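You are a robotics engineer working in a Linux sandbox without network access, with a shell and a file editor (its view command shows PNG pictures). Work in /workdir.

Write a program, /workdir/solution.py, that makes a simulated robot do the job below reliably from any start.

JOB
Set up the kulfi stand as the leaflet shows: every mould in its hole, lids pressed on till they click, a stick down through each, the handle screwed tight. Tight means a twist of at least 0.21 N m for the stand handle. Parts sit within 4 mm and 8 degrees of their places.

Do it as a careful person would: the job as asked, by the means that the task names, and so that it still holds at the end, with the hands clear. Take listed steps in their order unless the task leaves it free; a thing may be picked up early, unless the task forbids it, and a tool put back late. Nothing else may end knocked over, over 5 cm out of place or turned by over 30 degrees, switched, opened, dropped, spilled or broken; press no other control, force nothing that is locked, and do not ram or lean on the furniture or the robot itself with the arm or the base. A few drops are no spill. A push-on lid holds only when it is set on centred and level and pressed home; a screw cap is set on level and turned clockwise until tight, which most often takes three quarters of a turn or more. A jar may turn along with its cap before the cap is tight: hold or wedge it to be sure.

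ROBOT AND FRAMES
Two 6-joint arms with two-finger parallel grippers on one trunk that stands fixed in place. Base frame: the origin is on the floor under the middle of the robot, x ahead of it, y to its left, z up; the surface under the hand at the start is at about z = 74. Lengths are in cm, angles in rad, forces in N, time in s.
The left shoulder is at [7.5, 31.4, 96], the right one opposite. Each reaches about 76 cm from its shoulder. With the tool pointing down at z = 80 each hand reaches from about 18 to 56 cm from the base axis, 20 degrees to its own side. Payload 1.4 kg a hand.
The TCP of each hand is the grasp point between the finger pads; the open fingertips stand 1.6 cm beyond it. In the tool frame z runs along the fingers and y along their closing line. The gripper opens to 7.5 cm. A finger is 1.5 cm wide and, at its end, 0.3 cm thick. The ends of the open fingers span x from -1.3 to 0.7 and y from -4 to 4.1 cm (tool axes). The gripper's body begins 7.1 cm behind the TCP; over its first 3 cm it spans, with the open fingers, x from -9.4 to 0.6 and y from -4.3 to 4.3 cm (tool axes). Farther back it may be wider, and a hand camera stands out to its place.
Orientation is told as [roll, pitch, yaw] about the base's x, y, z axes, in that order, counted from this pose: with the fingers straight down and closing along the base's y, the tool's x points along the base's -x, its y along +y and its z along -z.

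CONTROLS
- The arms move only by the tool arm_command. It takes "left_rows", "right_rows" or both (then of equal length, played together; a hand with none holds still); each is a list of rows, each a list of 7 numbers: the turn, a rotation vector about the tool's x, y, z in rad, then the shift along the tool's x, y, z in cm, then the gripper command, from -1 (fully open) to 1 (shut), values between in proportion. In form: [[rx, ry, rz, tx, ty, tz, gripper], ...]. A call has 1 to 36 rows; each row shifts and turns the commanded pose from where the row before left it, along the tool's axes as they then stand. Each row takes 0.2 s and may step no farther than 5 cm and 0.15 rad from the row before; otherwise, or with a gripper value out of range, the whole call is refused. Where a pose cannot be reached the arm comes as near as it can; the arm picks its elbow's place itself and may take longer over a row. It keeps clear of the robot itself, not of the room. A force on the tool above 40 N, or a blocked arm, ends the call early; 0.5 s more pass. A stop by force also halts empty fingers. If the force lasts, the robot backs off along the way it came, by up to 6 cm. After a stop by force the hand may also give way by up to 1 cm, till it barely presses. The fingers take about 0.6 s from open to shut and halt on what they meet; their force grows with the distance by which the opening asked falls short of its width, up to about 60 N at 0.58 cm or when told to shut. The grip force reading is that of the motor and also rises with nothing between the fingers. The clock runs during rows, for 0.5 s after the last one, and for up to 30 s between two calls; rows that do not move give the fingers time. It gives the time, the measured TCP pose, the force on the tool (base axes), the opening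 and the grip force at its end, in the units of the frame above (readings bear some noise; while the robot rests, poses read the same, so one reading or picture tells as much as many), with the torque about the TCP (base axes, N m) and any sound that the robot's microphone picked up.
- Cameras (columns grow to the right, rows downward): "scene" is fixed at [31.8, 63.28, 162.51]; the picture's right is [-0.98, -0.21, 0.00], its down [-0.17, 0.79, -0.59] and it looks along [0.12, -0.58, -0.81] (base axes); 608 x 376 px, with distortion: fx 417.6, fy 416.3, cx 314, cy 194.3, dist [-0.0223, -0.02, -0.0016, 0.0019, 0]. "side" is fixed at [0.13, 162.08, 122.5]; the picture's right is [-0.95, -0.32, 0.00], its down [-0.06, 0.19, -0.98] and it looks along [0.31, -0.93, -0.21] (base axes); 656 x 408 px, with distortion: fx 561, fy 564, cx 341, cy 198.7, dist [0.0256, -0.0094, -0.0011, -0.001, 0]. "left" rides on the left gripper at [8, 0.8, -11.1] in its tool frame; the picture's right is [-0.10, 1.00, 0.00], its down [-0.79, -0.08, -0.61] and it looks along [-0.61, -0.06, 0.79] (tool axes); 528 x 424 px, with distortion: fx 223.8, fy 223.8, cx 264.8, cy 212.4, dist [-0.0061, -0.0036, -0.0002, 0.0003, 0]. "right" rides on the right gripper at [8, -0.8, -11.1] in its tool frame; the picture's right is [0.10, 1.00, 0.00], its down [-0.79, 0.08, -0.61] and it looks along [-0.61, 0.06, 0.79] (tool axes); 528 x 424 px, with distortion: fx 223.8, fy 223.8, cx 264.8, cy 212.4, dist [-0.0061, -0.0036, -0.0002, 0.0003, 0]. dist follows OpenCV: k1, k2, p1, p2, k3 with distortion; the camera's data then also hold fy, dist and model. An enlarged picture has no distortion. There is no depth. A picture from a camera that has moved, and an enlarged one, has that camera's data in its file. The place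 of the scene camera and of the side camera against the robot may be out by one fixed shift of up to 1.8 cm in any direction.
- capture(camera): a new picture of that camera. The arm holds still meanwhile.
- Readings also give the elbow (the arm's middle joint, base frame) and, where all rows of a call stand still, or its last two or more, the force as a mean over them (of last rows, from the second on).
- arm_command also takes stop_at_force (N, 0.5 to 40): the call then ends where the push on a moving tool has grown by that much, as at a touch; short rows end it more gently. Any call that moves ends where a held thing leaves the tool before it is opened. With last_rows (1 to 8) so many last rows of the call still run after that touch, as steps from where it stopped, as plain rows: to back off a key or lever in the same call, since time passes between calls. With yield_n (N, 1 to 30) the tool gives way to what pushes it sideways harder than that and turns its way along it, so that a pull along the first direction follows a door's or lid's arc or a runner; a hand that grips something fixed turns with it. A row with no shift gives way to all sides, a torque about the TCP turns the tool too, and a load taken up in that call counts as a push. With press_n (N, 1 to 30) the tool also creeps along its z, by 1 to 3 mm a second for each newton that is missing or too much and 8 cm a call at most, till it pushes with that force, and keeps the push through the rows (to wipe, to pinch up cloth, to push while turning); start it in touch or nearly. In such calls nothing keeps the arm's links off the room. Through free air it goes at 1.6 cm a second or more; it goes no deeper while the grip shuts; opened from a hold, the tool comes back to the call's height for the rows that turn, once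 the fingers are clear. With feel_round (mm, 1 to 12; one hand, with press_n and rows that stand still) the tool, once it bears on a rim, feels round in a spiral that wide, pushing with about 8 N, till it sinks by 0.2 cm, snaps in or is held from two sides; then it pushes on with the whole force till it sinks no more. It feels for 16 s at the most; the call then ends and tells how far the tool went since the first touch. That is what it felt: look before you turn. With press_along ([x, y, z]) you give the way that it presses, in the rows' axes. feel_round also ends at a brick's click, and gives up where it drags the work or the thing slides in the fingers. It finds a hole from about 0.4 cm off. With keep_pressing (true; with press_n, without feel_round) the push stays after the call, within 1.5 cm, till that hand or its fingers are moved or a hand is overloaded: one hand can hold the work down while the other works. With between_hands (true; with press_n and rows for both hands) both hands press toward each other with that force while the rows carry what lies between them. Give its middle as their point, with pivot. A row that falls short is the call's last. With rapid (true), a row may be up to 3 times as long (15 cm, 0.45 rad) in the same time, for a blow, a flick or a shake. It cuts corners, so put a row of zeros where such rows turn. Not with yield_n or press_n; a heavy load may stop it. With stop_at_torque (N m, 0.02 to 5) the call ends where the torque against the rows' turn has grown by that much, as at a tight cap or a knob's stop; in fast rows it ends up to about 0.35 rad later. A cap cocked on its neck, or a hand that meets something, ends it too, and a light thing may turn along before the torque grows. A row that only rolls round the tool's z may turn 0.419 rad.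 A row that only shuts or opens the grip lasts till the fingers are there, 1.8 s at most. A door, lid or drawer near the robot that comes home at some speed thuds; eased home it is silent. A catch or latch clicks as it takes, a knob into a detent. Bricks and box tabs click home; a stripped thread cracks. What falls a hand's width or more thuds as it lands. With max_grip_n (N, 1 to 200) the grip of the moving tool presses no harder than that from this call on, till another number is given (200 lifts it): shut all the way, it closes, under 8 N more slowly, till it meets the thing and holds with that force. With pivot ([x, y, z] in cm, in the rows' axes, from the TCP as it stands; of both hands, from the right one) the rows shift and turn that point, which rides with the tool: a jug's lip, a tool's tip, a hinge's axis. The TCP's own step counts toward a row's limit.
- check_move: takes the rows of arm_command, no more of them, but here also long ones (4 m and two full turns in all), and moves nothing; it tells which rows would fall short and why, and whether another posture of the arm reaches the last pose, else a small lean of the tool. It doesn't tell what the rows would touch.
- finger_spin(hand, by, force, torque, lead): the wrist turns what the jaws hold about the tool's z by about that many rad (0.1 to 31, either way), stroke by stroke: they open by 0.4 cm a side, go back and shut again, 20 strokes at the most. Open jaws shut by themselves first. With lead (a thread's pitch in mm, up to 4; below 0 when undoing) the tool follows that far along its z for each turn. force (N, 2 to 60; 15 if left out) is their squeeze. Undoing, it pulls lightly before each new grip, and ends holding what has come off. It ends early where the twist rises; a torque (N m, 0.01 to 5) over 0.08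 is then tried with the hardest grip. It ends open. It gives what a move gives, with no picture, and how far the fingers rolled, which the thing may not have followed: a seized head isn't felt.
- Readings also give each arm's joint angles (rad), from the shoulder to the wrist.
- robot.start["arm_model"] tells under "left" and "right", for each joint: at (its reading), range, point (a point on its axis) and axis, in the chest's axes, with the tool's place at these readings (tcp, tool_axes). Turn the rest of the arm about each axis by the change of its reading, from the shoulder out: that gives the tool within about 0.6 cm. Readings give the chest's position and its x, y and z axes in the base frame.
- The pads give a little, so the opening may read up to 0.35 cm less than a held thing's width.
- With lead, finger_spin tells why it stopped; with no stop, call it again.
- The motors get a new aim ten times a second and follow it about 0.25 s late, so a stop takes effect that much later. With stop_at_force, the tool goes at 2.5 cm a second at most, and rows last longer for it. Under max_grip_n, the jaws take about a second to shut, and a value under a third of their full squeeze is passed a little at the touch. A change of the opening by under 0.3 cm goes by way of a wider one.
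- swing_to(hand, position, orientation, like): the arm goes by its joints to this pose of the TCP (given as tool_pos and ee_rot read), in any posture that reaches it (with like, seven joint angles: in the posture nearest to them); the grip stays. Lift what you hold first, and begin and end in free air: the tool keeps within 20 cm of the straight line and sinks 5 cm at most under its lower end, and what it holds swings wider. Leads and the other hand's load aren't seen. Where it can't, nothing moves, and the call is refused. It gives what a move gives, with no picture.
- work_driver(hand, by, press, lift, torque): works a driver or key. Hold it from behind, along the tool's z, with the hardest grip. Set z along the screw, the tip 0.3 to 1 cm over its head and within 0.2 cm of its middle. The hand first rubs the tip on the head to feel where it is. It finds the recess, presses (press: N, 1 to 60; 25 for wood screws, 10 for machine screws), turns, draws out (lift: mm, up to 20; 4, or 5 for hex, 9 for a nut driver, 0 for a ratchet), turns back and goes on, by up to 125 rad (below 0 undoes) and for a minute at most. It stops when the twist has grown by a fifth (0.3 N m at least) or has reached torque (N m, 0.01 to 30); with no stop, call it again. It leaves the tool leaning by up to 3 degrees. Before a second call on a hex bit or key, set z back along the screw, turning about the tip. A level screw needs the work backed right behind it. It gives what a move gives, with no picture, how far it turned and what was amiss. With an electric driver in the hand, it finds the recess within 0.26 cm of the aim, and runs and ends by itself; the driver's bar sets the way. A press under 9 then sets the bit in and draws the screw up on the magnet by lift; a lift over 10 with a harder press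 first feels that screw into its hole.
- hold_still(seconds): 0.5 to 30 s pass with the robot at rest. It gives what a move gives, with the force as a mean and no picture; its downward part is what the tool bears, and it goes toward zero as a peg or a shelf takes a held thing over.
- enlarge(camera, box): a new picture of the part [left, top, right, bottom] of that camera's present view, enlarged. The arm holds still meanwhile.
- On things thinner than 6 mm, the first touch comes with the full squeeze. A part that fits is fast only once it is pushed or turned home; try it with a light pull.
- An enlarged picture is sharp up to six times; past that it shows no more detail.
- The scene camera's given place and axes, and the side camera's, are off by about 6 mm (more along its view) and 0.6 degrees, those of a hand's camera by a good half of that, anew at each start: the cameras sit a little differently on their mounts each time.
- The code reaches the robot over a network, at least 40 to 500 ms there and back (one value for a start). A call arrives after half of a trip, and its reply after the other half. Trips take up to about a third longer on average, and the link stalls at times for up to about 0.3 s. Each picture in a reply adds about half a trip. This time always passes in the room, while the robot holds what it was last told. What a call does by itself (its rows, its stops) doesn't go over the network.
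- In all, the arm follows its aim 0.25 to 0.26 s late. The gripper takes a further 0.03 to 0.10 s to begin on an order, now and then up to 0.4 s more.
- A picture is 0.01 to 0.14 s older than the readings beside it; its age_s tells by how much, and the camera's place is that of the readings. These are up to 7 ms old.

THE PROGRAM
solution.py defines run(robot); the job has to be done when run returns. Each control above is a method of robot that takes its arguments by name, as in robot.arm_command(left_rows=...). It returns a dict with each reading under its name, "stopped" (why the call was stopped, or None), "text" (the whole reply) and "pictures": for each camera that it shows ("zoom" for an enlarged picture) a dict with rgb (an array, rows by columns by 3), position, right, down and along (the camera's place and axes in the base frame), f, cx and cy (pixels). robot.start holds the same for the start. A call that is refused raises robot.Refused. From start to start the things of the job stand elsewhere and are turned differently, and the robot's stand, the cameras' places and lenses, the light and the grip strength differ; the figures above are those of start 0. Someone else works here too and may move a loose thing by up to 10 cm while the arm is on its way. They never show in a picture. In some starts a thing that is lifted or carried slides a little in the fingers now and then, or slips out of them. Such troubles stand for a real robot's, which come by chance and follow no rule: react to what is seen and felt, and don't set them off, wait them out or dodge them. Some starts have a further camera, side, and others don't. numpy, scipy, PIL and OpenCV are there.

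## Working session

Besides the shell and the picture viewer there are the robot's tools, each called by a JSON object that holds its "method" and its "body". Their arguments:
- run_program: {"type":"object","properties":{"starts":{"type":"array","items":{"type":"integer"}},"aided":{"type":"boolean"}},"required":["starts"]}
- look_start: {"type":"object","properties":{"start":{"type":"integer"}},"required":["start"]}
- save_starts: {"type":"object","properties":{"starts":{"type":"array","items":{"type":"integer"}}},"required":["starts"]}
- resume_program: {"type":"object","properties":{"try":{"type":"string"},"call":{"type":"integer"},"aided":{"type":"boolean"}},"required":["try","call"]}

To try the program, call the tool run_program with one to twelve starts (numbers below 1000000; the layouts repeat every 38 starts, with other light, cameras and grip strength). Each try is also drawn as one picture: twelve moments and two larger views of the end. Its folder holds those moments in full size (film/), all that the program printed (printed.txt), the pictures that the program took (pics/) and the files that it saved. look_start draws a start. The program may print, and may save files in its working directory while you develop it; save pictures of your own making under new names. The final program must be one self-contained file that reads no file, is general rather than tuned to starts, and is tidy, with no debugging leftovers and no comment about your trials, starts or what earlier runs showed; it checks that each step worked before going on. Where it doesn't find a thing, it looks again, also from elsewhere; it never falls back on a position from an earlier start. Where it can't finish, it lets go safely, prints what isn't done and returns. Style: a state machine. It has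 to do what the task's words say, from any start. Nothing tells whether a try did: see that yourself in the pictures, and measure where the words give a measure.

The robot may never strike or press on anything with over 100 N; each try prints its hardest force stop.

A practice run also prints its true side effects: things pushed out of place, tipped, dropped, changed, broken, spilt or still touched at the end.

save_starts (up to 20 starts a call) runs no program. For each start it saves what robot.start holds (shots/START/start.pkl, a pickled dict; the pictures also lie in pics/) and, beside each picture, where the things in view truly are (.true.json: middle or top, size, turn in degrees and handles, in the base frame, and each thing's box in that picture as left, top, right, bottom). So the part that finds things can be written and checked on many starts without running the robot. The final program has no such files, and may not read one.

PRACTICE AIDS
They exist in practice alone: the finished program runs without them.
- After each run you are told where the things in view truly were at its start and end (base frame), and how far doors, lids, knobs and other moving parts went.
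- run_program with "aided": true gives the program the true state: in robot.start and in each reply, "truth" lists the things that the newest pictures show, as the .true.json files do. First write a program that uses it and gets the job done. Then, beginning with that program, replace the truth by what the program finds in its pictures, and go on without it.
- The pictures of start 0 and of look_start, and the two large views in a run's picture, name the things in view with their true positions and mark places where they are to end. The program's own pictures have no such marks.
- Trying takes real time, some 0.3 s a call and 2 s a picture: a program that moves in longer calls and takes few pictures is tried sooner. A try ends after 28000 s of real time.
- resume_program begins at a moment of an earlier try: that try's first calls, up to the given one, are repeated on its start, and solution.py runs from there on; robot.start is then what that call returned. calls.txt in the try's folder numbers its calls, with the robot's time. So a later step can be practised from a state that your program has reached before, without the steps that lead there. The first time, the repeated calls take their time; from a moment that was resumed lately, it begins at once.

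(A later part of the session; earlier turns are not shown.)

```bash
cd /workdir && cat src/h_job.py
```

```text
# ---------------------------------------------------------------- the job

# In the leaflet's order: the part that has the mouths, where they are, how deep the part goes, how true the aim must be.
Fit = namedtuple("Fit", "base mouths depth within")
FITS = {
    "plate": Fit("stand", [UP * STUD_TOP], STUD_TOP - COLLAR_TOP, 0.06),
    "mould": Fit("plate", HOLES + UP * PLATE_TOP, COLLAR_TOP + PLATE_TOP - DISH_FLOOR, 0.2),
    "lid": Fit("mould", [UP * MOULD_TOP], LID_SEAT, 0.1),
    "stick": Fit("lid", [UP * LID_TOP], MOULD_TOP - LID_SEAT + LID_TOP - MOULD_FLOOR, 0.06),
    "handle": Fit("stand", [UP * STUD_TOP], THREAD_START, 0.06),
}
PATIENCE = 6
WOUND_BACK, MOST_STROKES = 1.8, 22
TWIST_AIM, TWIST_ENOUGH = 0.45, 0.32


class Mouth(namedtuple("Mouth", "kind base number")):
    """Where a part of this kind enters its base."""

    @property
    def p(self):
        return self.base.pose.carry(FITS[self.kind].mouths[self.number])

    @property
    def level(self):
        return self.p[2] - FITS[self.kind].depth

    def miss(self, part):
        """How far to the side the part's axis passes."""
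        return length(part.pose.local(self.p)[:2])

    def holds(self, part, level):
        return self.miss(part) < 0.35 and abs(part.p[2] - level) < 0.35 and part.pose.tilt < 0.1


class Job:
    """The state machine: each state does one step, checks it and names the next."""

    def __init__(self, robot):
        self.left, self.right = Hand(robot, "left"), Hand(robot, "right")
        self.left.partner, self.right.partner = self.right, self.left
        self.world = World([self.right, self.left])
        self.refusal = robot.Refused
        self.stand = self.part = self.mouth = self.hand = self.pitches = self.frame = self.watcher = None
        self.failures = self.surveys = self.strokes = 0
        self.origin, self.twist = None, 0.0

    def step(self, state):
        try:
            return getattr(self, state)()
        except (Trouble, self.refusal) as trouble:
            print(f"{state}: {trouble}")
            log('TROUBLE', state, trouble)
            self.failures += 1
            self.left.lead, self.right.lead = np.zeros((2, 6))
            if isinstance(trouble, Slip):
                self.part.holder = self.part.in_hand = self.hand.load = None
            if self.failures > PATIENCE:
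                return "clear_off" if state == "put_back" else "report" if state == "clear_off" else "put_back"
            return "find_stand" if isinstance(trouble, StandMoved) else "recover"

    # -- what is where

    def assembly(self):
        return [self.stand] + [body for body in self.world.bodies if body.mouth]

    def free_mouths(self, kind):
        taken = [body.mouth for body in self.assembly()]
        mouths = [Mouth(kind, base, number) for base in self.assembly() if base.kind == FITS[kind].base
                  for number in range(len(FITS[kind].mouths))]
        return [mouth for mouth in mouths if mouth not in taken]

    def due(self):
        """The kind of part that is to be handled next."""
        return next((kind for kind in FITS if self.free_mouths(kind)), None) if self.stand else "stand"

    def waiting(self, kind):
        return [body for body in self.world.of_kind(kind) if not body.mouth]

    def cruise(self):
        """How high the fingertips must be to bring the present part over the stand."""
        return max(body.point(body.shape.top)[2] for body in self.assembly()) + self.part.shape.top + 1.0

    def clicked(self):
        return any("snap" in sound or "click" in sound for sound in self.hand.sounds)

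    def work_place(self):
        """Between the trays and near their front edge, where both hands reach all holes."""
        corners = [self.world.one(kind).pose.carry(TRAY_SIZES[kind] * np.array([-1, side, 0]))
                   for kind, side in (("wide tray", 1), ("narrow tray", -1))]
        return np.array([np.clip(min(c[0] for c in corners) + 8.0, 37.0, 40.0), np.mean(corners, 0)[1] - 0.8, TABLE])

    # -- looking

    def watch(self, hand):
        """Puts the idle hand where its camera sees the stand from the side."""
        if self.watcher is not hand:
            asides = np.array([15, 25, 35, 45]) * -np.sign(hand.foot[1])
            if not look_from(self.world, hand, self.stand.p, 22.0, 96.0, 40, asides):
                raise Trouble(f"the {hand.side} hand finds no place to watch from")
            self.watcher = hand

    def look(self, hands, points, pivot, guesses, group=(), least=FAINT):
        """New pictures, in which the present part, and the group of things if given, must show."""
        world = self.world
        views = world.pictures(hands, points)
        before = world.snapshot()
        world.follow(views, self.part, pivot, guesses)
        log('   look', [h.side for h in hands], self.part.kind, '%.2f group %.2f' % (self.part.support, mean_support(group)), ' '.join('%s:%.2f' % (b.kind[:3], b.support) for b in self.world.bodies if b.shown > 8))
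        if group and mean_support(group) < FAIR:
            world.restore(before)
            raise StandMoved("the stand is not where it was")
        if self.part.support < least:
            world.restore(before)
            raise Trouble(f"the {self.part.kind} is not where it should be")

    def look_at_stand(self, pivot, guesses):
        """Pictures from both hands, in which the stand and the present part must show."""
        world, group = self.world, self.assembly()
        world.loosen(group, shift=0.05, spin=0.01)
        if self.part.kind in ("lid", "stick"):
            pile = [body for body in group[2:] if length(flat(body.p - self.mouth.p)) < 2]
            world.loosen(pile, shift=0.03, lean=0.005)
        points = np.r_[self.mouth.p + drum(-4.0, 1.0, 5.5), self.part.box(0.7)]
        self.look([self.hand, self.hand.partner], points, pivot, guesses, group)

    # -- states

    def survey(self):
        self.surveys += 1
        if self.surveys > PATIENCE:
            return "clear_off"
        self.watcher = None
        for hand in (self.right, self.left):
            survey(self.world, hand, self.surveys == 1)
        return "choose" if all(self.world.of_kind(kind) for kind in TRAY_SIZES) else "survey"

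    def choose(self):
        kind = self.due()
        if kind is None:
            return "reach_knob"
        if not self.waiting(kind):
            return "survey"
        usual = getattr(self, GRASPS[kind].side)
        start = self.stand.p if kind == "stick" else usual.foot
        self.part = min(self.waiting(kind), key=lambda body: length(flat(body.p - start)))
        points = [self.part.point(self.part.shape.top + GRASPS[kind].lift + 2.0)]
        if self.stand:
            self.mouth = max(self.free_mouths(kind), key=lambda mouth: length(flat(mouth.p - usual.foot)))
            points += [at_height(point, self.cruise()) for point in (self.mouth.p, (self.mouth.p + self.part.p) / 2)]
        for self.hand in (usual, usual.partner):
            self.pitches = pitches_for(self.hand, *points)
            if self.pitches:
                log('choose', kind, self.part.p, self.hand.side, np.degrees(self.pitches))
                return "pick"
        print(f"the {kind} is out of reach")
        return "clear_off"

    def pick(self):
        world, hand, part, grasp = self.world, self.hand, self.part, GRASPS[self.part.kind]
        self.origin, hand.sounds = part.p, []
        if self.stand:
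            self.watch(hand.partner)
        hover = UP * (part.shape.top - grasp.height + 2.0)
        frame, pitch = roomy_stance(world, hand, part.point(grasp.height), self.pitches, grasp.opening, [part], grasp.lift + 2.5)
        hand.opening, self.pitches = grasp.opening, [pitch]
        travel(world, hand, frame.moved(hover))
        self.look([hand], part.box(1.5), part.p, [Guess(shift=0.15), Guess(shift=0.7, lean=0.08)], least=FAIR)
        frame = Pose(part.point(grasp.height), frame.R)
        if hand.settle(frame, 0.12, via=[frame.moved(hover)]) > 0.5:
            raise Trouble(f"the fingers did not get down to the {part.kind}")
        take_hold(world, hand, part)
        hand.go(frame.moved(UP * grasp.lift), step=1.0)
        return "aim" if self.stand else "set_down_stand"

    def set_down_stand(self):
        world, hand, stand, place = self.world, self.hand, self.part, self.work_place()
        R = hand.frame().R
        hand.go(frame_for(hand, R, place + UP * GRASPS["stand"].lift), step=2.0, rest=1)
        self.look([hand], stand.box(1.0), hand.frame().p, slides(stand, 0.05))
        hand.lead = np.zeros(6)
        hand.go(frame_for(hand, R, place - UP * 0.1), step=0.4, rest=1)
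        let_go(world, hand, TABLE)
        self.look([hand], stand.box(1.0), stand.p, [Guess(shift=0.1), Guess(shift=0.8)], least=FAIR)
        log('stand', stand.p, place)
        self.stand, self.failures = stand, 0
        return "choose"

    def aim(self):
        """Brings the load just over its mouth, upright, by what both cameras show."""
        world, hand, part, mouth = self.world, self.hand, self.part, self.mouth
        grasp, fit = GRASPS[part.kind], FITS[part.kind]
        seated = at_height(mouth.p, mouth.level + grasp.height)
        R = roomy_stance(world, hand, seated, self.pitches, grasp.release, [part, mouth.base], self.cruise() - seated[2])[0].R
        travel(world, hand, frame_for(hand, R, mouth.p + UP * (part.shape.top - part.in_hand.inverse().p[2] + 0.8)))
        for look in range(5):
            self.look_at_stand(hand.frame().p, slides(part, 0.03 if look else 0.15))
            log('   aim', part.kind, part.p - mouth.p, 'tilt %.1f' % np.degrees(part.pose.tilt), 'in hand', part.in_hand.inverse().p)
            self.frame = frame_for(hand, R, mouth.p)
            near = look and mouth.miss(part) < 0.3 and part.pose.tilt < 0.03
            if not near or mouth.miss(part) > fit.within:
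                hand.settle(self.frame.moved(UP * 0.4), fit.within if near else 0.2, part.in_hand.p, step=0.7)
            if near:
                return "insert"
        raise Trouble(f"the {part.kind} does not come to rest over its place")

    def insert(self):
        hand, part, depth = self.hand, self.part, FITS[self.part.kind].depth
        stages = [(1.2, 0.35, 0.3)] + [(depth + 0.4, depth - 0.45, max(0.4, depth / 9))] * (depth > 1.2)
        for aim, least, step in stages:
            hand.go(self.frame.moved(-UP * aim), step=step, rest=1)
            log('   in', part.kind, round(aim, 2), part.p - self.mouth.p, hand.force)
            if self.mouth.p[2] - part.p[2] < least and part.kind != "lid":
                raise Trouble(f"the {part.kind} has caught on something")
        return "press_home" if part.kind == "lid" else "release"

    def press_home(self):
        hand, q = self.hand, self.hand.q.copy()
        for newtons in (8, 14, 20):
            hand.press(q, newtons)
            log('   press', newtons, self.part.p - self.mouth.p, hand.force)
            if self.clicked():
                hand.press(q, 1.0)
                return "release"
        raise Trouble("the lid does not click")

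    def release(self):
        part, mouth = self.part, self.mouth
        let_go(self.world, self.hand, mouth.level)
        self.look_at_stand(part.p, [Guess(0.1, 0.1, 0.02), Guess(0.5, 0.5, 0.1)])
        log('seated', part.kind, part.p - at_height(mouth.p, mouth.level), 'miss %.2f tilt %.1f' % (mouth.miss(part), np.degrees(part.pose.tilt)))
        if not mouth.holds(part, mouth.level):
            raise Trouble(f"the {part.kind} does not sit in its place")
        part.mouth, self.failures = mouth, 0
        return "choose"

    def knob(self):
        """The left hand's frame on the handle's knob, with the wrist wound back for a stroke."""
        return self.left.stance(self.part.point(KNOB_FOOT + 0.2), 0.0, WOUND_BACK)

    def reach_knob(self):
        self.hand, self.part = self.left, self.world.one("handle")
        self.mouth = self.part.mouth
        self.watch(self.right)
        self.hand.opening = GRASPS["handle"].opening
        travel(self.world, self.hand, self.knob().moved(UP * 3.4))
        return "screw"

    def screw(self):
        """One stroke. The hand pushes down meanwhile, so that the table keeps the stand from turning along."""
        hand, handle, grasp = self.hand, self.part, GRASPS["handle"]
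        self.strokes += 1
        if self.strokes > MOST_STROKES:
            return "clear_off"
        self.world.loosen(self.assembly(), shift=0.15, spin=0.04)
        self.look_at_stand(handle.p, [Guess(0.03, 0.1, 0.006)])
        gap = handle.p[2] - self.world.one("plate").point(HUB_TOP)[2]
        if hand.settle(self.knob(), 0.12) > 0.5:
            raise Trouble("the fingers did not get down to the knob")
        hand.grip(0.0, 50)
        if abs(hand.width - grasp.width) > 0.5:
            raise Trouble("the fingers did not close on the knob")
        start, end = hand.q[5], hand.limits[5, 0] + 0.35
        hand.press(hand.q, 15 if self.strokes > 1 else 4)
        reply = hand.roll(start - end, 0.4 if gap > 0.25 else 0.15, stop_at_torque=0.15)
        log('stroke', self.strokes, 'gap %.2f' % gap, hand.q[5].round(2), hand.width, hand.force, hand.torque)
        if reply["stopped"] or hand.torque[2] > 0.2:
            self.twist = self.draw_tight(end - 0.15)
        hand.play([hand.reading], step=0.8)
        hand.grip(grasp.opening)
        if self.twist >= TWIST_ENOUGH:
            withdraw(hand, 5.0)
            return "check"
        hand.roll(hand.q[5] - start, 0.41)
        return "screw"

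    def draw_tight(self, end):
        """Turns on in small steps under a hard push, and gives the twist that the thread has borne."""
        hand, twists = self.hand, [0.0]
        hand.press(hand.q, 26)
        while len(twists) < 14 and hand.q[5] > end and twists[-1] < TWIST_AIM:
            hand.roll(0.05, 0.03)
            twists.append(hand.torque[2])
            log('   tight', hand.q[5].round(3), hand.force, hand.torque)
            if len(twists) > 4 and max(twists) < 0.13:
                break
        return twists[-1]

    def check(self):
        """Looks the finished stand over, with both hands clear of it."""
        world, group = self.world, self.assembly()
        self.watch(self.left)
        world.loosen(group, shift=0.2, spin=0.05)
        world.loosen([self.part], rise=0.1)
        views = world.pictures([self.left, self.right], self.stand.p + drum(0, 17, 9.5))
        world.fit(views)
        if mean_support(group) < SEEN:
            regain(world, views, group, 3.0)
        for part in group[1:]:
            level = world.one("plate").point(HUB_TOP)[2] if part.kind == "handle" else part.mouth.level
            log('final', part.kind, 'miss %.2f dz %.2f tilt %.1f support %.2f (%d)' % (part.mouth.miss(part), part.p[2] - level, np.degrees(part.pose.tilt), part.support, part.shown))
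            if part.shown > 20 and part.support < FAINT or not part.mouth.holds(part, level):
                print(f"not sure that a {part.kind} sits in its place")
        print(f"the stand is set up; the handle bore a twist of {self.twist:.2f} N m")
        return "done"

    def free_hand(self):
        """Brings the working hand up and clear, and open unless it carries something."""
        hand = self.hand
        hand.play([hand.reading], step=0.8)
        if hand.load:
            withdraw(hand, max(self.mouth.p[2] + 2.0 - self.part.p[2], 0.0) if self.mouth else 0.0)
        else:
            hand.grip(max(hand.opening, GRASPS[self.part.kind].release) if hand.width > 0.2 else 0.0)
            withdraw(hand, 4.0)

    def find_stand(self):
        world, hand = self.world, self.hand.partner
        self.free_hand()
        self.watcher = None
        for aside in np.roll([0, 20, -20], self.failures - 1):
            if look_from(world, hand, self.stand.p, 20.0, 99.0, 25, [aside]):
                if regain(world, world.pictures([hand]), self.assembly(), 12.0):
                    break
        self.watch(hand)
        return "recover"

    def recover(self):
        """Goes on with a load that is still held; otherwise has the part looked for."""
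        hand, part = self.hand, self.part
        if hand is None or part is None:
            return "survey"
        self.free_hand()
        if hand.load:
            return "aim" if self.stand else "set_down_stand"
        if part.mouth or part is self.stand:
            return "choose"
        return "inspect" if self.stand and part in self.world.bodies and length(flat(part.p - self.mouth.p)) < 4 else "search"

    def inspect(self):
        """Sees whether a part that was lost over its place has dropped into it."""
        world, part, mouth = self.world, self.part, self.mouth
        before = world.snapshot()
        part.pose = Pose(at_height(mouth.p, mouth.level), turn_onto(part.pose.axis, UP) @ part.pose.R)
        world.forget(part.slot, doubt_of(part.kind, 0.15))
        views = world.pictures([self.hand, self.hand.partner], mouth.p + drum(-4.0, 5.0, 7.0))
        rises = np.arange(0.0, FITS[part.kind].depth + 0.5, 0.8)
        world.follow(views, part, part.p, [Guess(0.2, 0.35, 0.06, -rise) for rise in rises])
        log('inspect', part.kind, part.p - at_height(mouth.p, mouth.level), part.support, np.degrees(part.pose.tilt))
        if part.support < SEEN:
            world.restore(before)
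            return "search"
        if part.kind == "lid" and not self.clicked() or not mouth.holds(part, mouth.level):
            return "pick"
        part.mouth = mouth
        return "choose"

    def search(self):
        """Looks for the part where it stood and where it was lost."""
        world, hand, part = self.world, self.hand, self.part
        if part in world.bodies:
            world.bodies.remove(part)
        for place in (self.origin, part.p)[:1 + (length(flat(part.p - self.origin)) > 6)]:
            for aside in np.roll([0, 25, -25], self.failures - 1):
                if len(world.of_kind(part.kind)) < TRAITS[part.kind].count \
                        and look_from(world, hand, place, 14.0, 96.0, 18, [aside]):
                    view, = world.pictures([hand])
                    world.fit([view])
                    discover(world, view, part.kind, place, 13.0)
        return "choose"

    def put_back(self):
        """Sets a load that could not be placed down where it came from."""
        world, hand = self.world, self.hand
        if hand:
            self.free_hand()
        if hand and hand.load:
            frame = frame_for(hand, hand.stance(self.origin, self.pitches[0]).R, self.origin)
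            travel(world, hand, frame.moved(UP * GRASPS[hand.load.kind].lift))
            hand.go(frame, step=0.5, rest=1)
            let_go(world, hand, self.origin[2])
        return "clear_off"

    def clear_off(self):
        self.failures = PATIENCE
        for hand in (self.left, self.right):
            hand.grip(max(hand.opening, 5.0))
            point, pitch, _ = LOOKOUTS[hand.side][0]
            travel(self.world, hand, hand.stance(point, np.radians(pitch)))
        return "report"

    def report(self):
        left = [f"{TRAITS[kind].count - sum(body.mouth is not None for body in self.world.of_kind(kind))} {kind}"
                for kind in FITS]
        print("not done: the handle is not tight; still to be placed:", ", ".join(left))
        return "done"


def run(robot):
    job, state = Job(robot), "survey"
    while state != "done":
        state = job.step(state)
```

```bash
cd /workdir && cat src/e_world.py src/f_eyes.py
```

```text
# ---------------------------------------------------------------- what stands where

Guess = namedtuple("Guess", "shift rise lean slide", defaults=[0.0] * 4)


class World:
    """The things' poses and the arms' errors, with their joint uncertainty."""

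    def __init__(self, hands):
        self.hands, self.bodies = hands, []
        self.cov = np.zeros((0, 0))
        for hand in hands:
            self.enrol(hand, Hand.DOUBT)

    def enrol(self, member, doubt):
        size = len(self.cov)
        member.slot = np.arange(size, size + len(doubt))
        self.cov = np.pad(self.cov, (0, len(doubt)))
        self.forget(member.slot, doubt)

    def forget(self, slot, doubt):
        self.cov[slot, :] = self.cov[:, slot] = 0
        self.cov[slot, slot] = np.square(doubt)

    def add(self, body, doubt):
        self.bodies.append(body)
        self.enrol(body, doubt)
        return body

    def snapshot(self):
        return (self.cov.copy(), [hand.errors.copy() for hand in self.hands],
                [(body, body.pose, body.in_hand) for body in self.bodies])

    def restore(self, snapshot):
        cov, errors, bodies = snapshot
        self.cov, self.bodies = cov.copy(), [body for body, _, _ in bodies]
        for body, pose, in_hand in bodies:
            body.pose, body.in_hand = pose, in_hand
        for hand, error in zip(self.hands, errors):
            hand.errors = error.copy()
            hand.read(hand.reading)

    def loosen(self, bodies, shift=0.0, spin=0.0, lean=0.0, rise=0.0, pivot=None):
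        """Allows that these bodies have moved, all as one."""
        pivot = bodies[0].p if pivot is None else pivot
        effect = np.zeros((len(self.cov), 6))
        for body in bodies:
            effect[body.slot] = np.eye(6)
            effect[body.slot[:3], 3:] = np.cross(np.eye(3), body.p - pivot).T
        effect *= [shift, shift, rise, lean, lean, spin]
        self.cov += effect @ effect.T

    def of_kind(self, kind):
        return [body for body in self.bodies if body.kind == kind]

    def one(self, kind):
        return self.of_kind(kind)[0]

    def blockers(self):
        return [body for body in self.bodies if body.shape.solids] + [b for h in self.hands for b in h.bodies()]

    def floor_at(self, point):
        for tray in self.bodies:
            if tray.kind in TRAY_SIZES and np.abs(tray.pose.local(point)[:2]).max() < TRAY_SIZES[tray.kind]:
                return TABLE + TRAY_HEIGHT
        return TABLE

    def aim(self, views):
        for view in views:
            view.pose = view.eye.camera()[0]

    def pictures(self, hands, points=None):
        """New pictures; what has moved since the last ones is a little less sure."""
        for hand in self.hands:
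            remainder = hand.slot[20:]
            if hand.travelled > 6:
                hand.errors[20:] = 0
                self.forget(remainder, Hand.DOUBT[20:])
                self.cov[hand.slot, hand.slot] += (0.01 * Hand.DOUBT) ** 2
            elif hand.travelled:
                self.cov[remainder, remainder] += (0.5 * Hand.DOUBT[20:]) ** 2
            hand.travelled = 0.0
            hand.read(hand.reading)
        for body in self.bodies:
            self.cov[body.slot[:2], body.slot[:2]] += 0.004 ** 2
        return [hand.picture(points) for hand in hands]

    def correct(self, step):
        for body in self.bodies:
            body.nudge(step[body.slot])
            if body.holder:
                body.in_hand = body.holder.frame().inverse() @ body.pose
        for hand in self.hands:
            hand.errors = hand.errors + step[hand.slot]
            hand.read(hand.reading)

    def pin(self, view, body, place):
        """Takes in that the body shows on the line of sight to this place."""
        camera, effect = view.eye.camera()
        ray = place - camera.p
        across = np.eye(3)[:2] - np.outer(ray[:2] / ray[2], UP)
        H = np.zeros((2, len(self.cov)))
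        H[:, body.slot[:3]] = across
        H[:, view.eye.slot] = -across @ (effect[:3] + np.cross(effect[3:].T, ray).T)
        gain = self.cov @ H.T @ np.linalg.inv(H @ self.cov @ H.T + np.eye(2) * (0.008 * length(ray)) ** 2)
        self.cov = self.cov - gain @ H @ self.cov
        self.correct(gain @ across @ (place - body.p))

    def fit(self, views, bodies=None, rounds=(3.0, 2.0, 1.2, 0.6, 0.3, 0.0), blockers=None):
        """Brings the things and the arms' errors in line with the edges in these pictures."""
        bodies = self.bodies if bodies is None else bodies
        known, change = np.linalg.inv(self.cov), np.zeros(len(self.cov))
        for sigmas in rounds:
            cameras = {hand: hand.camera() for hand in self.hands}
            self.aim(views)
            solids = self.blockers() if blockers is None else blockers
            seen, pull = np.zeros_like(known), np.zeros(len(known))
            for view in views:
                marks = view.marks(bodies, solids)
                if not len(marks.uv):
                    continue
                J = self.sensitivity(view, marks, cameras)
                grain = 0.5 + 0.015 * view.per_cm(marks.points)
                reach = np.clip(sigmas * np.sqrt(np.sum(J @ self.cov * J, 1)), 3 * grain, 24)
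                offset, clarity = view.offsets(marks, reach)
                weight = marks.weight * clarity / (1 + (3 * offset / reach) ** 2) / (reach / 1.5) ** 2
                seen += J.T @ (J * weight[:, None])
                pull += J.T @ (weight * offset)
            step = np.linalg.solve(known + seen, pull - known @ change)
            change += step
            self.correct(step)
        self.cov = np.linalg.inv(known + seen)
        self.cov = (self.cov + self.cov.T) / 2
        self.judge(views, bodies)

    def follow(self, views, body, pivot, guesses):
        """Fits the pictures under each guess of how this body has strayed, and keeps the best."""
        before, results = self.snapshot(), []
        for guess in guesses:
            self.restore(before)
            body.pose = body.pose.moved(-guess.slide * body.pose.axis)
            self.loosen([body], shift=guess.shift, rise=guess.rise, lean=guess.lean, pivot=pivot)
            self.fit(views)
            log('      guess', tuple(guess), round(body.support, 3), body.p)
            results.append((body.support - 0.04 * bool(results), self.snapshot()))
            if body.support > 0.75:
                break
        self.restore(max(results, key=lambda result: result[0])[1])
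        self.judge(views, self.bodies)

    def sensitivity(self, view, marks, cameras):
        """How each mark moves across its edge with each unknown."""
        slope = np.stack([np.sum((view.pixels(marks.points + 0.01 * e) - marks.uv) * marks.normal, 1) * 100
                          for e in np.eye(3)], 1)

        def rigid(rows, pivot):
            return np.c_[slope[rows], np.cross(marks.points[rows] - pivot, slope[rows])]

        J = np.zeros((len(slope), len(self.cov)))
        camera, effect = cameras[view.eye]
        J[:, view.eye.slot] = -rigid(slice(None), camera.p) @ effect
        for body in set(marks.owner):
            rows = np.flatnonzero(marks.owner == body)
            J[np.ix_(rows, body.slot)] = rigid(rows, body.p)
            if body.holder:
                camera, effect = cameras[body.holder]
                J[np.ix_(rows, body.holder.slot)] += rigid(rows, camera.p) @ effect
        return J

    def judge(self, views, bodies):
        """Notes for each body how much of it should show, and how well the pictures bear it out."""
        self.aim(views)
        blockers, total = self.blockers(), {body: np.zeros(2) for body in bodies}
        for view in views:
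            marks = view.marks(bodies, blockers)
            if len(marks.uv):
                held = np.array([[body.holder is not None] for body in marks.owner])
                plain = marks._replace(look=marks.look * ~held)
                agreement = np.maximum(view.agreement(marks, marks.uv, 1.0), view.agreement(plain, marks.uv, 1.0))
                for body in set(marks.owner):
                    rows = marks.owner == body
                    total[body] += [marks.weight[rows] @ agreement[rows], marks.weight[rows].sum()]
        for body, (agreed, weight) in total.items():
            body.support, body.shown = agreed / max(weight, 1e-6), weight

    def candidates(self, view, figure, centre, radius, spins=(0.0,), z=None, allowed=None, coarse=1.0, ignore=()):
        """Poses within radius of centre at which a figure, a list of (kind, pose), may stand; the best first."""
        self.aim([view])
        blockers = [b for b in self.blockers() if b.holder or b.kind != figure[0][0] and b not in ignore]
        steps, tile = np.arange(-5, 6) * 0.3 * coarse, 3.0 * coarse
        offsets = np.arange(-np.ceil(radius / tile), np.ceil(radius / tile) + 1) * tile
        found = []
        for middle in flat(centre) + grid(offsets, offsets, [0.0]):
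            middle[2] = self.floor_at(middle) if z is None else z
            places = middle + grid(steps, steps, [0.0])
            places = places[np.linalg.norm(flat(places - centre), axis=1) <= radius]
            places = places[allowed(places)] if allowed else places
            if not len(places) or not view.inside(view.pixels(middle + figure[0][1].carry(SHAPES[figure[0][0]].middle))):
                continue
            for spin in spins:
                pose = Pose(middle, turn_by(UP * spin))
                bodies = [Body(kind, pose @ place) for kind, place in figure]
                scores = view.rate(bodies, places - middle, blockers, 1.5 * coarse)
                found.append((float(scores.max()), Pose(places[scores.argmax()], pose.R)))
        found.sort(key=lambda item: -item[0])
        apart = []
        for score, pose in found:
            if all(length(flat(pose.p - other.p)) > 2.0 for _, other in apart):
                apart.append((score, pose))
        return apart
# ---------------------------------------------------------------- finding things

SEEN, FAIR, FAINT = 0.5, 0.42, 0.33
RIGHT_TRAY, LEFT_TRAY, MIDDLE = np.array([[47.0, -21.0, TABLE], [44.0, 31.0, TABLE], [50.0, 6.0, TABLE]])
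LOOKOUTS = {
    "right": [((30, -23, 98), 24, 0), ((38, -14, 95), 20, -20), ((36, -30, 92), 30, 35), ((40, -8, 93), 22, 10)],
    "left": [((28, 31, 100), 24, 0), ((36, 20, 98), 25, 25), ((36, 38, 98), 32, -30), ((38, 16, 94), 22, -10)],
}


def doubt_of(kind, shift):
    lean = 0.025 if kind == "stick" else 0.002
    return [shift, shift, 0.03, lean, lean, 0.08]


def occupied(world, kind, place, but=None):
    return any(body is not but and not body.holder and body.kind not in TRAY_SIZES
               and length(flat(body.p - place)) < max(TRAITS[kind].radius + TRAITS[body.kind].radius - 0.8, 2.0)
               for body in world.bodies)


def black_knob(view):
    """A test of places: does a black knob show above them?"""
    limit = 0.3 * np.percentile(view.channels[..., 0], 85)
    spots = UP * np.linspace(KNOB_FOOT + 0.2, HANDLE_TOP, 5)[:, None, None]
    return lambda places: np.median(view.sample(view.channels, view.pixels(places + spots))[..., 0], 0) < limit


def discover(world, view, kind, centre, radius, **options):
    """Adds the things of a kind that this picture shows and that are not known yet."""
    traits = TRAITS[kind]
    if len(world.of_kind(kind)) == traits.count:
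        return
    found = world.candidates(view, [(kind, Pose())], centre, radius, traits.spins, **options)
    camera = view.pose
    for score, pose in found[:14]:
        if score < 0.35 or len(world.of_kind(kind)) == traits.count:
            break
        place = view.eye.camera()[0].carry(camera.local(pose.p))
        if traits.radius and occupied(world, kind, place):
            continue
        before = world.snapshot()
        body = world.add(Body(kind, pose), doubt_of(kind, 20.0))
        world.pin(view, body, place)
        world.fit([view], [body])
        log('   try', kind, round(score,2), pose.p, '->', body.p, round(body.support,2), round(body.shown))
        if body.support < SEEN:
            world.restore(before)


def recognise(world, view, body, radius):
    """Ties an arm's picture to a known thing that shows within radius of where it should."""
    for score, pose in world.candidates(view, [(body.kind, Pose())], body.p, radius, z=body.p[2])[:1]:
        log('   recognise', body.kind, round(score,2), pose.p, body.p)
        if score > 0.4:
            world.pin(view, body, pose.p)


def mean_support(bodies):
    return sum(body.support * body.shown for body in bodies) / max(sum(body.shown for body in bodies), 1e-6)


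def regain(world, views, group, radius):
    """Finds a group of things again that has been shifted or turned as a whole."""
    origin = Pose(group[0].p)
    figure = [(body.kind, origin.inverse() @ body.pose) for body in group]
    spins = np.radians(np.arange(-30, 30, 6)) if len(group) > 1 else [0.0]
    for score, pose in world.candidates(views[0], figure, origin.p, radius, spins, z=origin.p[2], ignore=group)[:3]:
        before = world.snapshot()
        for body, (_, place) in zip(group, figure):
            body.pose = pose @ place
        world.loosen(group, shift=0.3, spin=0.05)
        world.fit(views)
        log('   regain', round(score, 2), pose.p, turn_of(pose.R), mean_support(group))
        if mean_support(group) > SEEN:
            return True
        world.restore(before)
    return False


def take_stock(world, view):
    """Drops the things that this picture disproves, and adds those that it shows."""
    if world.bodies:
        world.fit([view])
    for body in [b for b in world.bodies if b.kind not in TRAY_SIZES and not b.mouth]:
        if body.shown > 12 and body.support < SEEN:
            world.follow([view], body, body.p, [Guess(), Guess(shift=0.8)])
            log('   weak', body.kind, body.p, body.support, body.shown)
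            if body.support < 0.25:
                world.bodies.remove(body)
    if view.eye.side == "right":
        discover(world, view, "lid", RIGHT_TRAY, 26, z=TABLE + TRAY_HEIGHT)
        discover(world, view, "plate", RIGHT_TRAY, 20, z=TABLE + TRAY_HEIGHT)
        discover(world, view, "wide tray", RIGHT_TRAY, 10, z=TABLE, coarse=2.5)
    else:
        discover(world, view, "narrow tray", LEFT_TRAY, 10, z=TABLE, coarse=2.5)
        for tray in world.of_kind("narrow tray"):
            discover(world, view, "mould", tray.p, 15)
            discover(world, view, "stick", tray.pose.carry(RACK_AT), RACK[1] - 0.5,
                     allowed=lambda places: np.abs(tray.pose.local(places)[:, 0] - RACK_AT[0]) < 0.3)
    discover(world, view, "stand", MIDDLE, 15, z=TABLE)
    discover(world, view, "handle", RIGHT_TRAY, 24, allowed=black_knob(view))


def measure_jaws(world, view):
    """Finds where the fingertips truly are against the hand's camera."""
    hand = view.eye
    first = hand.robot.start["pictures"][hand.side]
    view = View({**first, "rgb": np.maximum(view.rgb, first["rgb"])}, hand)
    before = world.snapshot()
    jaws = world.add(Body("open jaws", hand.frame()), [0.3] * 3 + [0.006] * 3)
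    jaws.holder, jaws.in_hand = hand, Pose()
    world.fit([view], [jaws], rounds=(3.0, 2.0, 1.2, 0.8, 0.5, 0.3, 0.0, 0.0), blockers=[])
    hand.tips = hand.tips @ jaws.in_hand
    log('jaws', hand.side, jaws.in_hand.p, np.degrees(turn_of(jaws.in_hand.R)), jaws.support)
    world.restore(before)


def go_near(hand, point, pitch, turn):
    """Goes to a lookout, or a little nearer or farther if the arm has no room for it."""
    frames = [hand.stance(np.add(point, [out, 0, 0]), np.radians(pitch), np.radians(turn)) for out in (0, 2, -2, 4, -4)]
    hand.go(next(filter(hand.reaches, frames), frames[0]), step=4.0, turn=0.14, rest=2)


def survey(world, hand, first_time):
    for number, (point, pitch, turn) in enumerate(LOOKOUTS[hand.side]):
        go_near(hand, point, pitch, turn)
        view, = world.pictures([hand])
        if first_time and number == 0:
            measure_jaws(world, view)
            for stand in world.of_kind("stand"):
                recognise(world, view, stand, 9.0)
                for lid in sorted(world.of_kind("lid"), key=lambda lid: length(lid.p - stand.p)):
                    recognise(world, view, lid, 2.5)
        take_stock(world, view)
        log(hand.side, number, ' '.join('%s:%.2f' % (b.kind[:3], b.support) for b in world.bodies if b.shown > 5))
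    go_near(hand, *LOOKOUTS[hand.side][0])
```

```bash
cd /workdir && cat src/g_moves.py; cat dev/build.py; cat dev/ctx.sh dev/tr.py; ls runs | tail -20
```

```text
# ---------------------------------------------------------------- handling

Grasp = namedtuple("Grasp", "side height width opening release force lift")
GRASPS = {
    "stand": Grasp("left", 5.9, 0.8, 3.0, 3.0, 40, 3.6),
    "plate": Grasp("right", 0.62, 2.4, 4.6, 4.6, 40, 3.0),
    "mould": Grasp("left", 6.7, 4.4, 6.2, 5.6, 20, 2.0),
    "lid": Grasp("right", 0.4, 5.0, 6.4, 5.8, 30, 2.0),
    "stick": Grasp("left", 10.6, 0.55, 2.4, 2.4, 20, 3.8),
    "handle": Grasp("right", 7.3, 2.9, 5.0, 5.0, 40, 3.2),
}


def hand_points(opening):
    """Points on the outside and the lower edges of both fingers and under the palm, in the hand's frame."""
    depth, across, side, outward = grid(np.arange(0, 8.5, 0.6), np.linspace(0, 1, 9), [-1, 1], [0, 0.5, 1]).T
    x = (0.6 + 0.09 * depth) * (1 - across) - (0.5 + 1.08 * depth) * across
    y = side * (opening / 2 + outward * np.interp(depth, [0, 3, 8.2], [0.25, 0.68, 2.7]))
    palm = grid(np.arange(-9.4, 1.0, 0.8), np.arange(-4.5, 5.0, 0.9), [-8.2])
    return np.r_[np.c_[x, y, -depth][(outward == 1) | (across % 1 == 0)], palm]


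def clearance(world, points, ignore):
    near = [body for body in world.bodies if body not in ignore and length(flat(body.p - points[0])) < 26]
    return min([(body.pose.local(points) @ faces[:, :3].T + faces[:, 3]).max(1).min()
                for body in near for faces in body.shape.faces], default=np.inf)


def roomy_stance(world, hand, point, pitches, opening, ignore, lift):
    """The stance at a point that leaves the hand most room, within reach also when lifted; and its pitch."""
    options, points = [], hand_points(opening)
    for pitch, turn in grid(pitches, np.radians(np.arange(-50, 51, 10))):
        frame = hand.stance(point, pitch, turn)
        room = clearance(world, frame.carry(points), ignore)
        options.append((min(room, 1.0) - 0.4 * abs(turn) - 1.2 * pitch, room, frame, pitch))
    for _, room, frame, pitch in sorted(options, key=lambda option: -option[0]):
        if hand.reaches(frame, frame.moved(UP * lift)):
            log('   stance', np.degrees([pitch, bearing(-frame.R[:, 0]) - bearing(point - hand.foot)]), round(room, 2))
            return frame, pitch
    raise Trouble(f"the {hand.side} hand cannot reach {point.round(1)}")


def pitches_for(hand, *points):
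    """The least leans at which the fingers reach all these points."""
    pitches = [pitch for pitch in np.radians(np.arange(14, 48, 3))
               if hand.reaches(*(hand.stance(point + unit(flat(point - hand.foot)), pitch) for point in points))]
    return pitches[:7:2]


def skyline(world, hand, way):
    """How high the fingertips must be at these points to pass, even with a load that has slid down in them."""
    reach = TRAITS[hand.load.kind].radius + 2.8 if hand.load else 0.0
    hang = hand.load.shape.top - 0.5 if hand.load else 0.0
    corners = np.concatenate([body.pose.carry(solid) for body in world.bodies if body is not hand.load
                              for solid in body.shape.solids] + [np.zeros((1, 3))])
    away = np.linalg.norm(way[:, None, :2] - corners[:, :2], axis=2)
    tops = np.where(away < reach, corners[:, 2] + hang, np.where(away < 9.0, corners[:, 2], 0)).max(1)
    return np.maximum(tops, TABLE + TRAY_HEIGHT + hang) + 1.5


def travel(world, hand, frame):
    """Goes to the frame in an arch over all that stands between."""
    here, hand.lead = hand.frame(), np.zeros(6)
    gap, shares = here.gap_to(frame), np.linspace(0, 1, 21)
    way = here.p + shares[:, None] * gap[:3]
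    levels = np.maximum(skyline(world, hand, way), way[:, 2])
    corners, i = [0], 0
    while i < len(way) - 1:
        i += 1 + np.argmax((levels[i + 1:] - levels[i]) / (shares[i + 1:] - shares[i]) + 1e-6 * shares[i + 1:])
        corners.append(i)
    frames = [Pose(at_height(way[i], levels[i]), turn_by(shares[i] * gap[3:]) @ here.R) for i in corners]
    frames = frames[int(levels[0] < here.p[2] + 0.1):] + [frame] * int(levels[-1] > frame.p[2] + 0.1)
    steps = [2.0 if other is frame else 3.5 for other in frames]
    hand.go(*map(hand.within_reach, frames), rest=2, step=steps, turn=0.14)


def look_from(world, hand, point, back, height, pitch, asides):
    """Puts the open hand where its camera sees this point, from the first side that it reaches."""
    hand.opening = OPEN
    for aside in np.radians(asides):
        azimuth = bearing(point - hand.foot) + aside
        place = at_height(point - back * heading(azimuth), height)
        frame = hand.stance(place, np.radians(pitch), azimuth - bearing(place - hand.foot))
        if hand.reaches(frame):
            travel(world, hand, frame)
            return True
    return False


def frame_for(hand, R, place):
    """The hand's frame, near orientation R, that has its load upright at this place."""
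    R = turn_onto(R @ hand.load.in_hand.axis, UP) @ R
    return Pose(place - R @ hand.load.in_hand.p, R)


def take_hold(world, hand, body):
    """Shuts the fingers on the body and notes how it sits in them."""
    grasp = GRASPS[body.kind]
    hand.grip(0.0, grasp.force)
    log('   grip', body.kind, hand.width, hand.reply[hand.side + '_grip_force'])
    if abs(hand.width - grasp.width + 0.1) > 0.42:
        hand.grip(grasp.opening)
        raise Trouble(f"the fingers did not close on the {body.kind} as they should")
    in_hand = hand.frame().inverse() @ body.pose
    body.in_hand = in_hand.moved([0, -in_hand.carry(UP * grasp.height)[1], 0])
    body.holder, hand.load, hand.held_width = hand, body, hand.width
    hand.read(hand.reading)
    world.forget(body.slot, [0.02] * 3 + [0.002, 0.002, 0.05])
    world.loosen([body], shift=0.12, rise=0.1, lean=0.025, pivot=hand.frame().p)


def let_go(world, hand, level):
    """Opens the fingers and draws them clear of the load, which should stand at this height."""
    body, grasp = hand.load, GRASPS[hand.load.kind]
    body.holder = body.in_hand = hand.load = None
    hand.grip(grasp.release)
    body.pose = Pose(at_height(body.point(1.0), level), turn_onto(body.pose.axis, UP) @ body.pose.R)
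    world.forget(body.slot, doubt_of(body.kind, 0.15))
    if body.kind in ("stand", "plate"):
        hand.lead = np.zeros(6)
    withdraw(hand, body.shape.top - grasp.height + 2.5)


def withdraw(hand, height):
    hand.go(hand.within_reach(hand.frame().moved(UP * height)), step=1.5, rest=1)


def slides(load, leeway):
    """Guesses of how a load sits in the fingers: nearly as it did, far from that, or slid down in them."""
    hold = load.shape.top - load.in_hand.inverse().p[2]
    return [Guess(leeway, leeway, 0.2 * leeway), Guess(0.6, 0.6, 0.12)] + [
        Guess(0.25, 0.35, 0.05, slide) for slide in np.arange(0.8, hold + 0.3, 0.8)]
import sys,glob,base64,re
# usage: build.py [resume=ckfile] [stop=state] [final] extra.py ...
A=sys.argv[1:]; opt=dict(a.split('=') for a in A if '=' in a); extra=[a for a in A if a.endswith('.py')]
src=''.join(open(f).read() for f in sorted(glob.glob('/workdir/src/[a-z]_*.py')))
if 'final' in A:
    src=''.join(l for l in src.splitlines(True) if not re.match(r'\s*log\(',l) and '# DEV' not in l)
else:
    ck=base64.b64encode(open(opt['resume'],'rb').read()).decode() if 'resume' in opt else None
    src+='\n'+open('/workdir/dev/harness.py').read()+'\nRESUME=%r\nSTOP=%r\nSTATE=%r\n'%(ck,opt.get('stop'),opt.get('state'))+open('/workdir/dev/drive.py').read()
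    for f in extra: src+='\n'+open('/workdir/dev/'+f).read()
open('/workdir/solution.py','w').write(src.rstrip()+'\n')
compile(src,'s','exec'); print(len(src.split('\n')),'lines')
# context before each TROUBLE: ctx.sh run [before] [after] [exclude]
grep -vE "${4:-STATE|guess|try }" /workdir/runs/$1/log.txt | grep -B${2:-8} -A${3:-4} TROUBLE | cut -c1-${W:-170}
import sys,pickle,numpy as np
np.set_printoptions(precision=2,suppress=True,linewidth=200)
def load(d):
    f=open('/workdir/runs/%s/calls.pkl'%d,'rb'); out=[]
    while True:
        try: out.append(pickle.load(f))
        except EOFError: return out
if __name__=='__main__':
    C=load(sys.argv[1]); a,b=int(sys.argv[2]),int(sys.argv[3]); key=sys.argv[4]
    last=None
    for i in range(a,min(b,len(C))):
        n,k,r=C[i]
        if 'truth' in r and n in('enlarge','capture'):
            s=[(t.get('centre'),t.get('yaw'),t.get('tilt')) for t in r['truth'] if key in t['name']]
            if s!=last: print(i,round(r.get('time',0),1),n,s)
            last=s
022_start0
022_start12
022_start21
022_start5
023_start1
023_start2
023_start3
023_start4
024_start10
024_start11
024_start13
024_start14
024_start15
024_start16
024_start17
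024_start18
024_start6
024_start7
024_start8
024_start9
```

```bash
cd /workdir && for r in 024_start6 024_start7 024_start8 024_start9; do echo "=== $r"; bash dev/ctx.sh $r 12 1 'STATE|guess|try |look ' | head -70; done
```

```text
=== 024_start6
=== 024_start7
  42   62.0    aim plate [-0.24 -0.2   1.27] tilt 0.8 in hand [ 0.03 -0.06  0.45]
  43   63.9      settle [0.17 0.15 0.34] [0. 0. 0. 0. 0. 0.]
  44   64.6      settle [0.17 0.07 0.32] [-1.13 -5.92  2.4  -5.49 -2.08 -1.1 ]
  45   65.4      settle [0.04 0.14 0.39] [ -2.53 -12.87   7.12 -11.6   -2.93  -2.45]
  46   66.2      settle [0.08 0.08 0.35] [ -1.93 -17.17   4.96 -10.24  -3.81  -3.76]
  47   67.0      settle [0.05 0.07 0.16] [ -2.27 -20.37   1.78  -7.67  -4.44  -4.07]
  49   67.0    aim plate [-0.08 -0.03  0.19] tilt 0.3 in hand [ 0.03 -0.06  0.45]
  50   68.3      settle [0.07 0.08 0.16] [ -2.27 -20.37   1.78  -7.67  -4.44  -4.07]
  51   69.1      settle [0.06 0.09 0.08] [ -2.3  -20.79  -1.62  -6.01  -4.54  -4.29]
  52   69.9      settle [ 0.06 -0.12 -0.16] [ -2.06 -20.53  -4.16  -5.9   -4.56  -4.24]
  53   70.7      settle [-0.02 -0.01 -0.11] [ -3.76 -20.71   0.42  -9.83  -4.95  -5.44]
  54   72.7    in plate 1.2 [0.23 0.17 0.09] [1.4 0.9 1.7]
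  54   72.7 TROUBLE insert the plate has caught on something
  56   74.7    stance [14.  0.] 6.14
  59   76.3    aim plate [-0.12 -0.22  1.53] tilt 1.1 in hand [ 0.03 -0.06  0.45]
  60   78.0      settle [0.13 0.23 0.28] [0. 0. 0. 0. 0. 0.]
  61   78.8      settle [0.03 0.17 0.41] [ 0.91 -6.87  5.65 -9.57  0.71  0.64]
  62   79.6      settle [0.11 0.05 0.43] [  2.04 -11.37   3.51  -8.52   0.61   0.88]
  63   80.4      settle [0.08 0.13 0.42] [  1.31 -15.67   0.39  -5.37   0.35   0.58]
  64   81.2      settle [ 0.01  0.08 -0.14] [  1.58 -20.17  -2.02  -4.06   0.37   1.25]
  66   81.2    aim plate [ 0.01 -0.08  0.49] tilt 0.1 in hand [ 0.03 -0.06  0.45]
  67   82.6      settle [ 0.06  0.07 -0.17] [  1.58 -20.17  -2.02  -4.06   0.37   1.25]
  68   83.5      settle [ 0.06 -0.04 -0.23] [  1.86 -18.02  -1.44  -8.04   1.09   1.29]
  69   84.3      settle [-0.07  0.01 -0.18] [  1.14 -14.67  -1.66  -9.77   1.35  -0.24]
  70   85.0      settle [ 0.   -0.03 -0.09] [  1.94 -13.09  -0.   -11.65   1.19  -0.94]
  71   87.0    in plate 1.2 [0.17 0.2  0.12] [3.7 5.2 4.4]
  71   87.0 TROUBLE insert the plate has caught on something
  73   89.2    stance [14.  0.] 6.14
--
 462  601.5    stance [29.  0.] 8.84
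 465  606.4      settle [-0.05 -0.05 -0.41] [0. 0. 0. 0. 0. 0.]
 466  607.2      settle [-0.06  0.04 -0.1 ] [ 1.02  4.22  1.81 -2.65  4.43  2.03]
 467  609.0    grip handle 2.81 35.0
 468  610.4    stance [29.  0.] 2.66
 471  614.0    aim handle [-0.29 -0.24  2.56] tilt 1.0 in hand [ 0.07 -0.01  7.15]
 472  616.4      settle [0.14 0.27 0.2 ] [0. 0. 0. 0. 0. 0.]
 473  617.2      settle [-0.01  0.21  0.22] [ 1.91 -1.4  -0.83 -4.65  1.07 -2.62]
 474  618.0      settle [0.13 0.11 0.25] [ 4.41 -1.29 -5.94 -2.03  2.99 -0.17]
 475  618.8      settle [-0.02  0.   -0.05] [ 3.55 -2.44 -9.47 -1.03  2.29 -0.09]
 477  618.8    aim handle [-0.    0.05  0.47] tilt 0.3 in hand [ 0.06 -0.    7.15]
 478  623.8    in handle 1.2 [0.35 0.55 0.08] [0.8 1.1 3.3]
 478  623.8 TROUBLE insert the handle has caught on something
 480  626.0    stance [29.  0.] 2.66
=== 024_start8
 460  779.0    aim handle [-0.07 -0.37  2.42] tilt 0.4 in hand [ 0.02 -0.04  7.22]
 461  782.4      settle [-0.1   0.28  0.25] [0. 0. 0. 0. 0. 0.]
 462  783.5      settle [0.02 0.16 0.24] [ 4.88 -4.92  2.96 -4.12  3.13  1.27]
 463  784.6      settle [ 0.03 -0.03  0.18] [  7.02 -11.38   8.92 -10.95   4.62   0.71]
 465  784.6    aim handle [-0.04 -0.05  0.18] tilt 0.4 in hand [ 0.01 -0.04  7.2 ]
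 466  787.3      settle [0.07 0.02 0.21] [  7.02 -11.38   8.92 -10.95   4.62   0.71]
 467  788.4      settle [0.04 0.   0.32] [  6.92 -16.83  13.68 -15.57   5.74   1.49]
 468  789.7      settle [0.07 0.12 0.31] [  6.94 -19.95  10.73 -11.56   6.95   2.36]
 469  790.8      settle [0.12 0.02 0.06] [  7.74 -23.51   9.51 -11.43   7.88   2.8 ]
 470  792.0      settle [-0.06 -0.1  -0.14] [  6.44 -25.37  11.88 -15.28   7.46   3.09]
 471  793.0      settle [-0.04 -0.02 -0.11] [  4.15 -22.32   9.37 -11.32   3.68   3.04]
 472  795.3    in handle 1.2 [0.37 0.43 0.1 ] [1.3 0.6 2.5]
 472  795.3 TROUBLE insert the handle has caught on something
 474  798.1    stance [29.  0.] 2.6
=== 024_start9
```

```bash
cd /workdir && cat dev/harness.py dev/drive.py; grep -c . runs/024_start18/log.txt; grep -n TROUBLE runs/024_start*/log.txt | cut -c1-150
```

```text
# ======== development harness ========
import pickle as _pk, time as _tm, os as _os
np.set_printoptions(precision=2, suppress=True, linewidth=220)
class Spy:
    def __init__(s, robot):
        s._r = robot; s.start = robot.start; s.Refused = robot.Refused; s.n = 0; s.truth = robot.start.get('truth'); s.t = 0
        s.f = open('calls.pkl', 'wb'); s._save('start', {}, robot.start)
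    def _save(s, name, k, r):
        q = dict(r)
        if name != 'start': q['pictures'] = {c: {a: b for a, b in p.items() if a != 'rgb'} for c, p in r.get('pictures', {}).items()}
        _pk.dump((name, k, q), s.f); s.f.flush()
    def __getattr__(s, name):
        def call(**k):
            r = getattr(s._r, name)(**k); s.n += 1; s._save(name, k, r); s.truth = r.get('truth', s.truth); s.t = r.get('time', s.t)
            extra = [l for l in r['text'].split('\n') if not l.startswith(('left_', 'right_', 'time', 'chest', 'left joints allow', 'right joints allow'))] if name not in ('enlarge', 'capture') else []
            if r.get('stopped') or extra: log('   [%s] stopped=%s %s' % (name, r.get('stopped'), extra))
            return r
        return call
_LOG = []; SPY = []
def log(*a):
    if not _LOG: _LOG.append(open('log.txt', 'w'))
    print('%4d %6.1f' % ((SPY[0].n, SPY[0].t) if SPY else (0, 0)), *a, file=_LOG[0], flush=True)
def overlay(world, view, bodies=None, scale=1):
    im = cv2.resize(view.rgb, None, fx=scale, fy=scale, interpolation=cv2.INTER_CUBIC)
    m = view.marks(world.bodies if bodies is None else bodies, world.blockers())
    for u in m.uv:
        x, y = np.round((u + .5) * scale - .5).astype(int); im[max(y - (scale > 1), 0):y + 1, max(x - (scale > 1), 0):x + 1] = (255, 0, 0)
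    return im
_fit = World.fit
def _fit_spy(self, views, bodies=None, **k):
    _fit(self, views, bodies, **k)
    if SPY:
        _os.makedirs('ov', exist_ok=True)
        cv2.imwrite('ov/%04d.jpg' % SPY[0].n, np.hstack([overlay(self, v, bodies)[:424, :, ::-1] for v in views]), [cv2.IMWRITE_JPEG_QUALITY, 88, cv2.IMWRITE_JPEG_SAMPLING_FACTOR, cv2.IMWRITE_JPEG_SAMPLING_FACTOR_444])
World.fit = _fit_spy

class _P(_pk.Pickler):
    def persistent_id(s, o):
        if isinstance(o, Spy): return ('robot',)
        if isinstance(o, Shape): return ('shape', [k for k, v in SHAPES.items() if v is o][0])
        if isinstance(o, type) and o.__name__ in ('Job', 'Hand', 'World', 'Body', 'Pose', 'View', 'Mouth'): return ('class', o.__name__)
        if isinstance(o, dict) and 'pictures' in o: return ('dict', {k: v for k, v in o.items() if k != 'pictures'})
        if isinstance(o, np.ndarray) and o.ndim == 3 and o.size > 1e5: return ('none',)
    def reducer_override(s, o):
        if type(o).__name__ in ('Job', 'Hand', 'World', 'Body', 'Pose', 'View'): return (type(o), (), dict(o.__dict__)) if False else (object.__new__, (type(o),), dict(o.__dict__))
        return NotImplemented
class _U(_pk.Unpickler):
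    def persistent_load(s, t):
        return {'robot': lambda: SPY[0], 'shape': lambda: SHAPES[t[1]], 'class': lambda: globals()[t[1]], 'dict': lambda: t[1], 'none': lambda: None}[t[0]]()
def checkpoint(job, state):
    _os.makedirs('ck', exist_ok=True)
    with open('ck/%04d_%s.pkl' % (SPY[0].n, state), 'wb') as f: _P(f).dump((job, state, SPY[0].n))
    log('== STATE', state)
def run(robot):
    import traceback, io, base64
    robot = Spy(robot); SPY.append(robot)
    if RESUME:
        job, state, robot.n = _U(io.BytesIO(base64.b64decode(RESUME))).load(); state = STATE or state
    else:
        job, state = Job(robot), 'survey'
    try:
        while state != 'done' and state != STOP:
            checkpoint(job, state)
            state = job.step(state) if hasattr(job, 'step') else getattr(job, state)()
        checkpoint(job, state)
    except Exception:
        log(traceback.format_exc()); print(traceback.format_exc()[-600:])
846
runs/024_start10/log.txt:88:  52   72.4 TROUBLE insert the plate has caught on something
runs/024_start11/log.txt:667: 432  762.5 TROUBLE insert the handle has caught on something
runs/024_start13/log.txt:698: 459  742.0 TROUBLE insert the handle has caught on something
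runs/024_start13/log.txt:725: 478  766.2 TROUBLE insert the handle has caught on something
runs/024_start14/log.txt:64:  33   52.1 TROUBLE pick the plate is not where it should be
runs/024_start15/log.txt:87:  51   79.6 TROUBLE insert the plate has caught on something
runs/024_start15/log.txt:481: 306  447.5 TROUBLE press_home the lid does not click
runs/024_start16/log.txt:697: 460  730.6 TROUBLE insert the handle has caught on something
runs/024_start18/log.txt:81:  51   86.5 TROUBLE insert the plate has caught on something
runs/024_start18/log.txt:328: 189  318.8 TROUBLE pick the lid is not where it should be
runs/024_start18/log.txt:641: 418  656.5 TROUBLE aim the stick does not come to rest over its place
runs/024_start7/log.txt:90:  54   72.7 TROUBLE insert the plate has caught on something
runs/024_start7/log.txt:111:  71   87.0 TROUBLE insert the plate has caught on something
runs/024_start7/log.txt:724: 478  623.8 TROUBLE insert the handle has caught on something
runs/024_start8/log.txt:706: 472  795.3 TROUBLE insert the handle has caught on something
```

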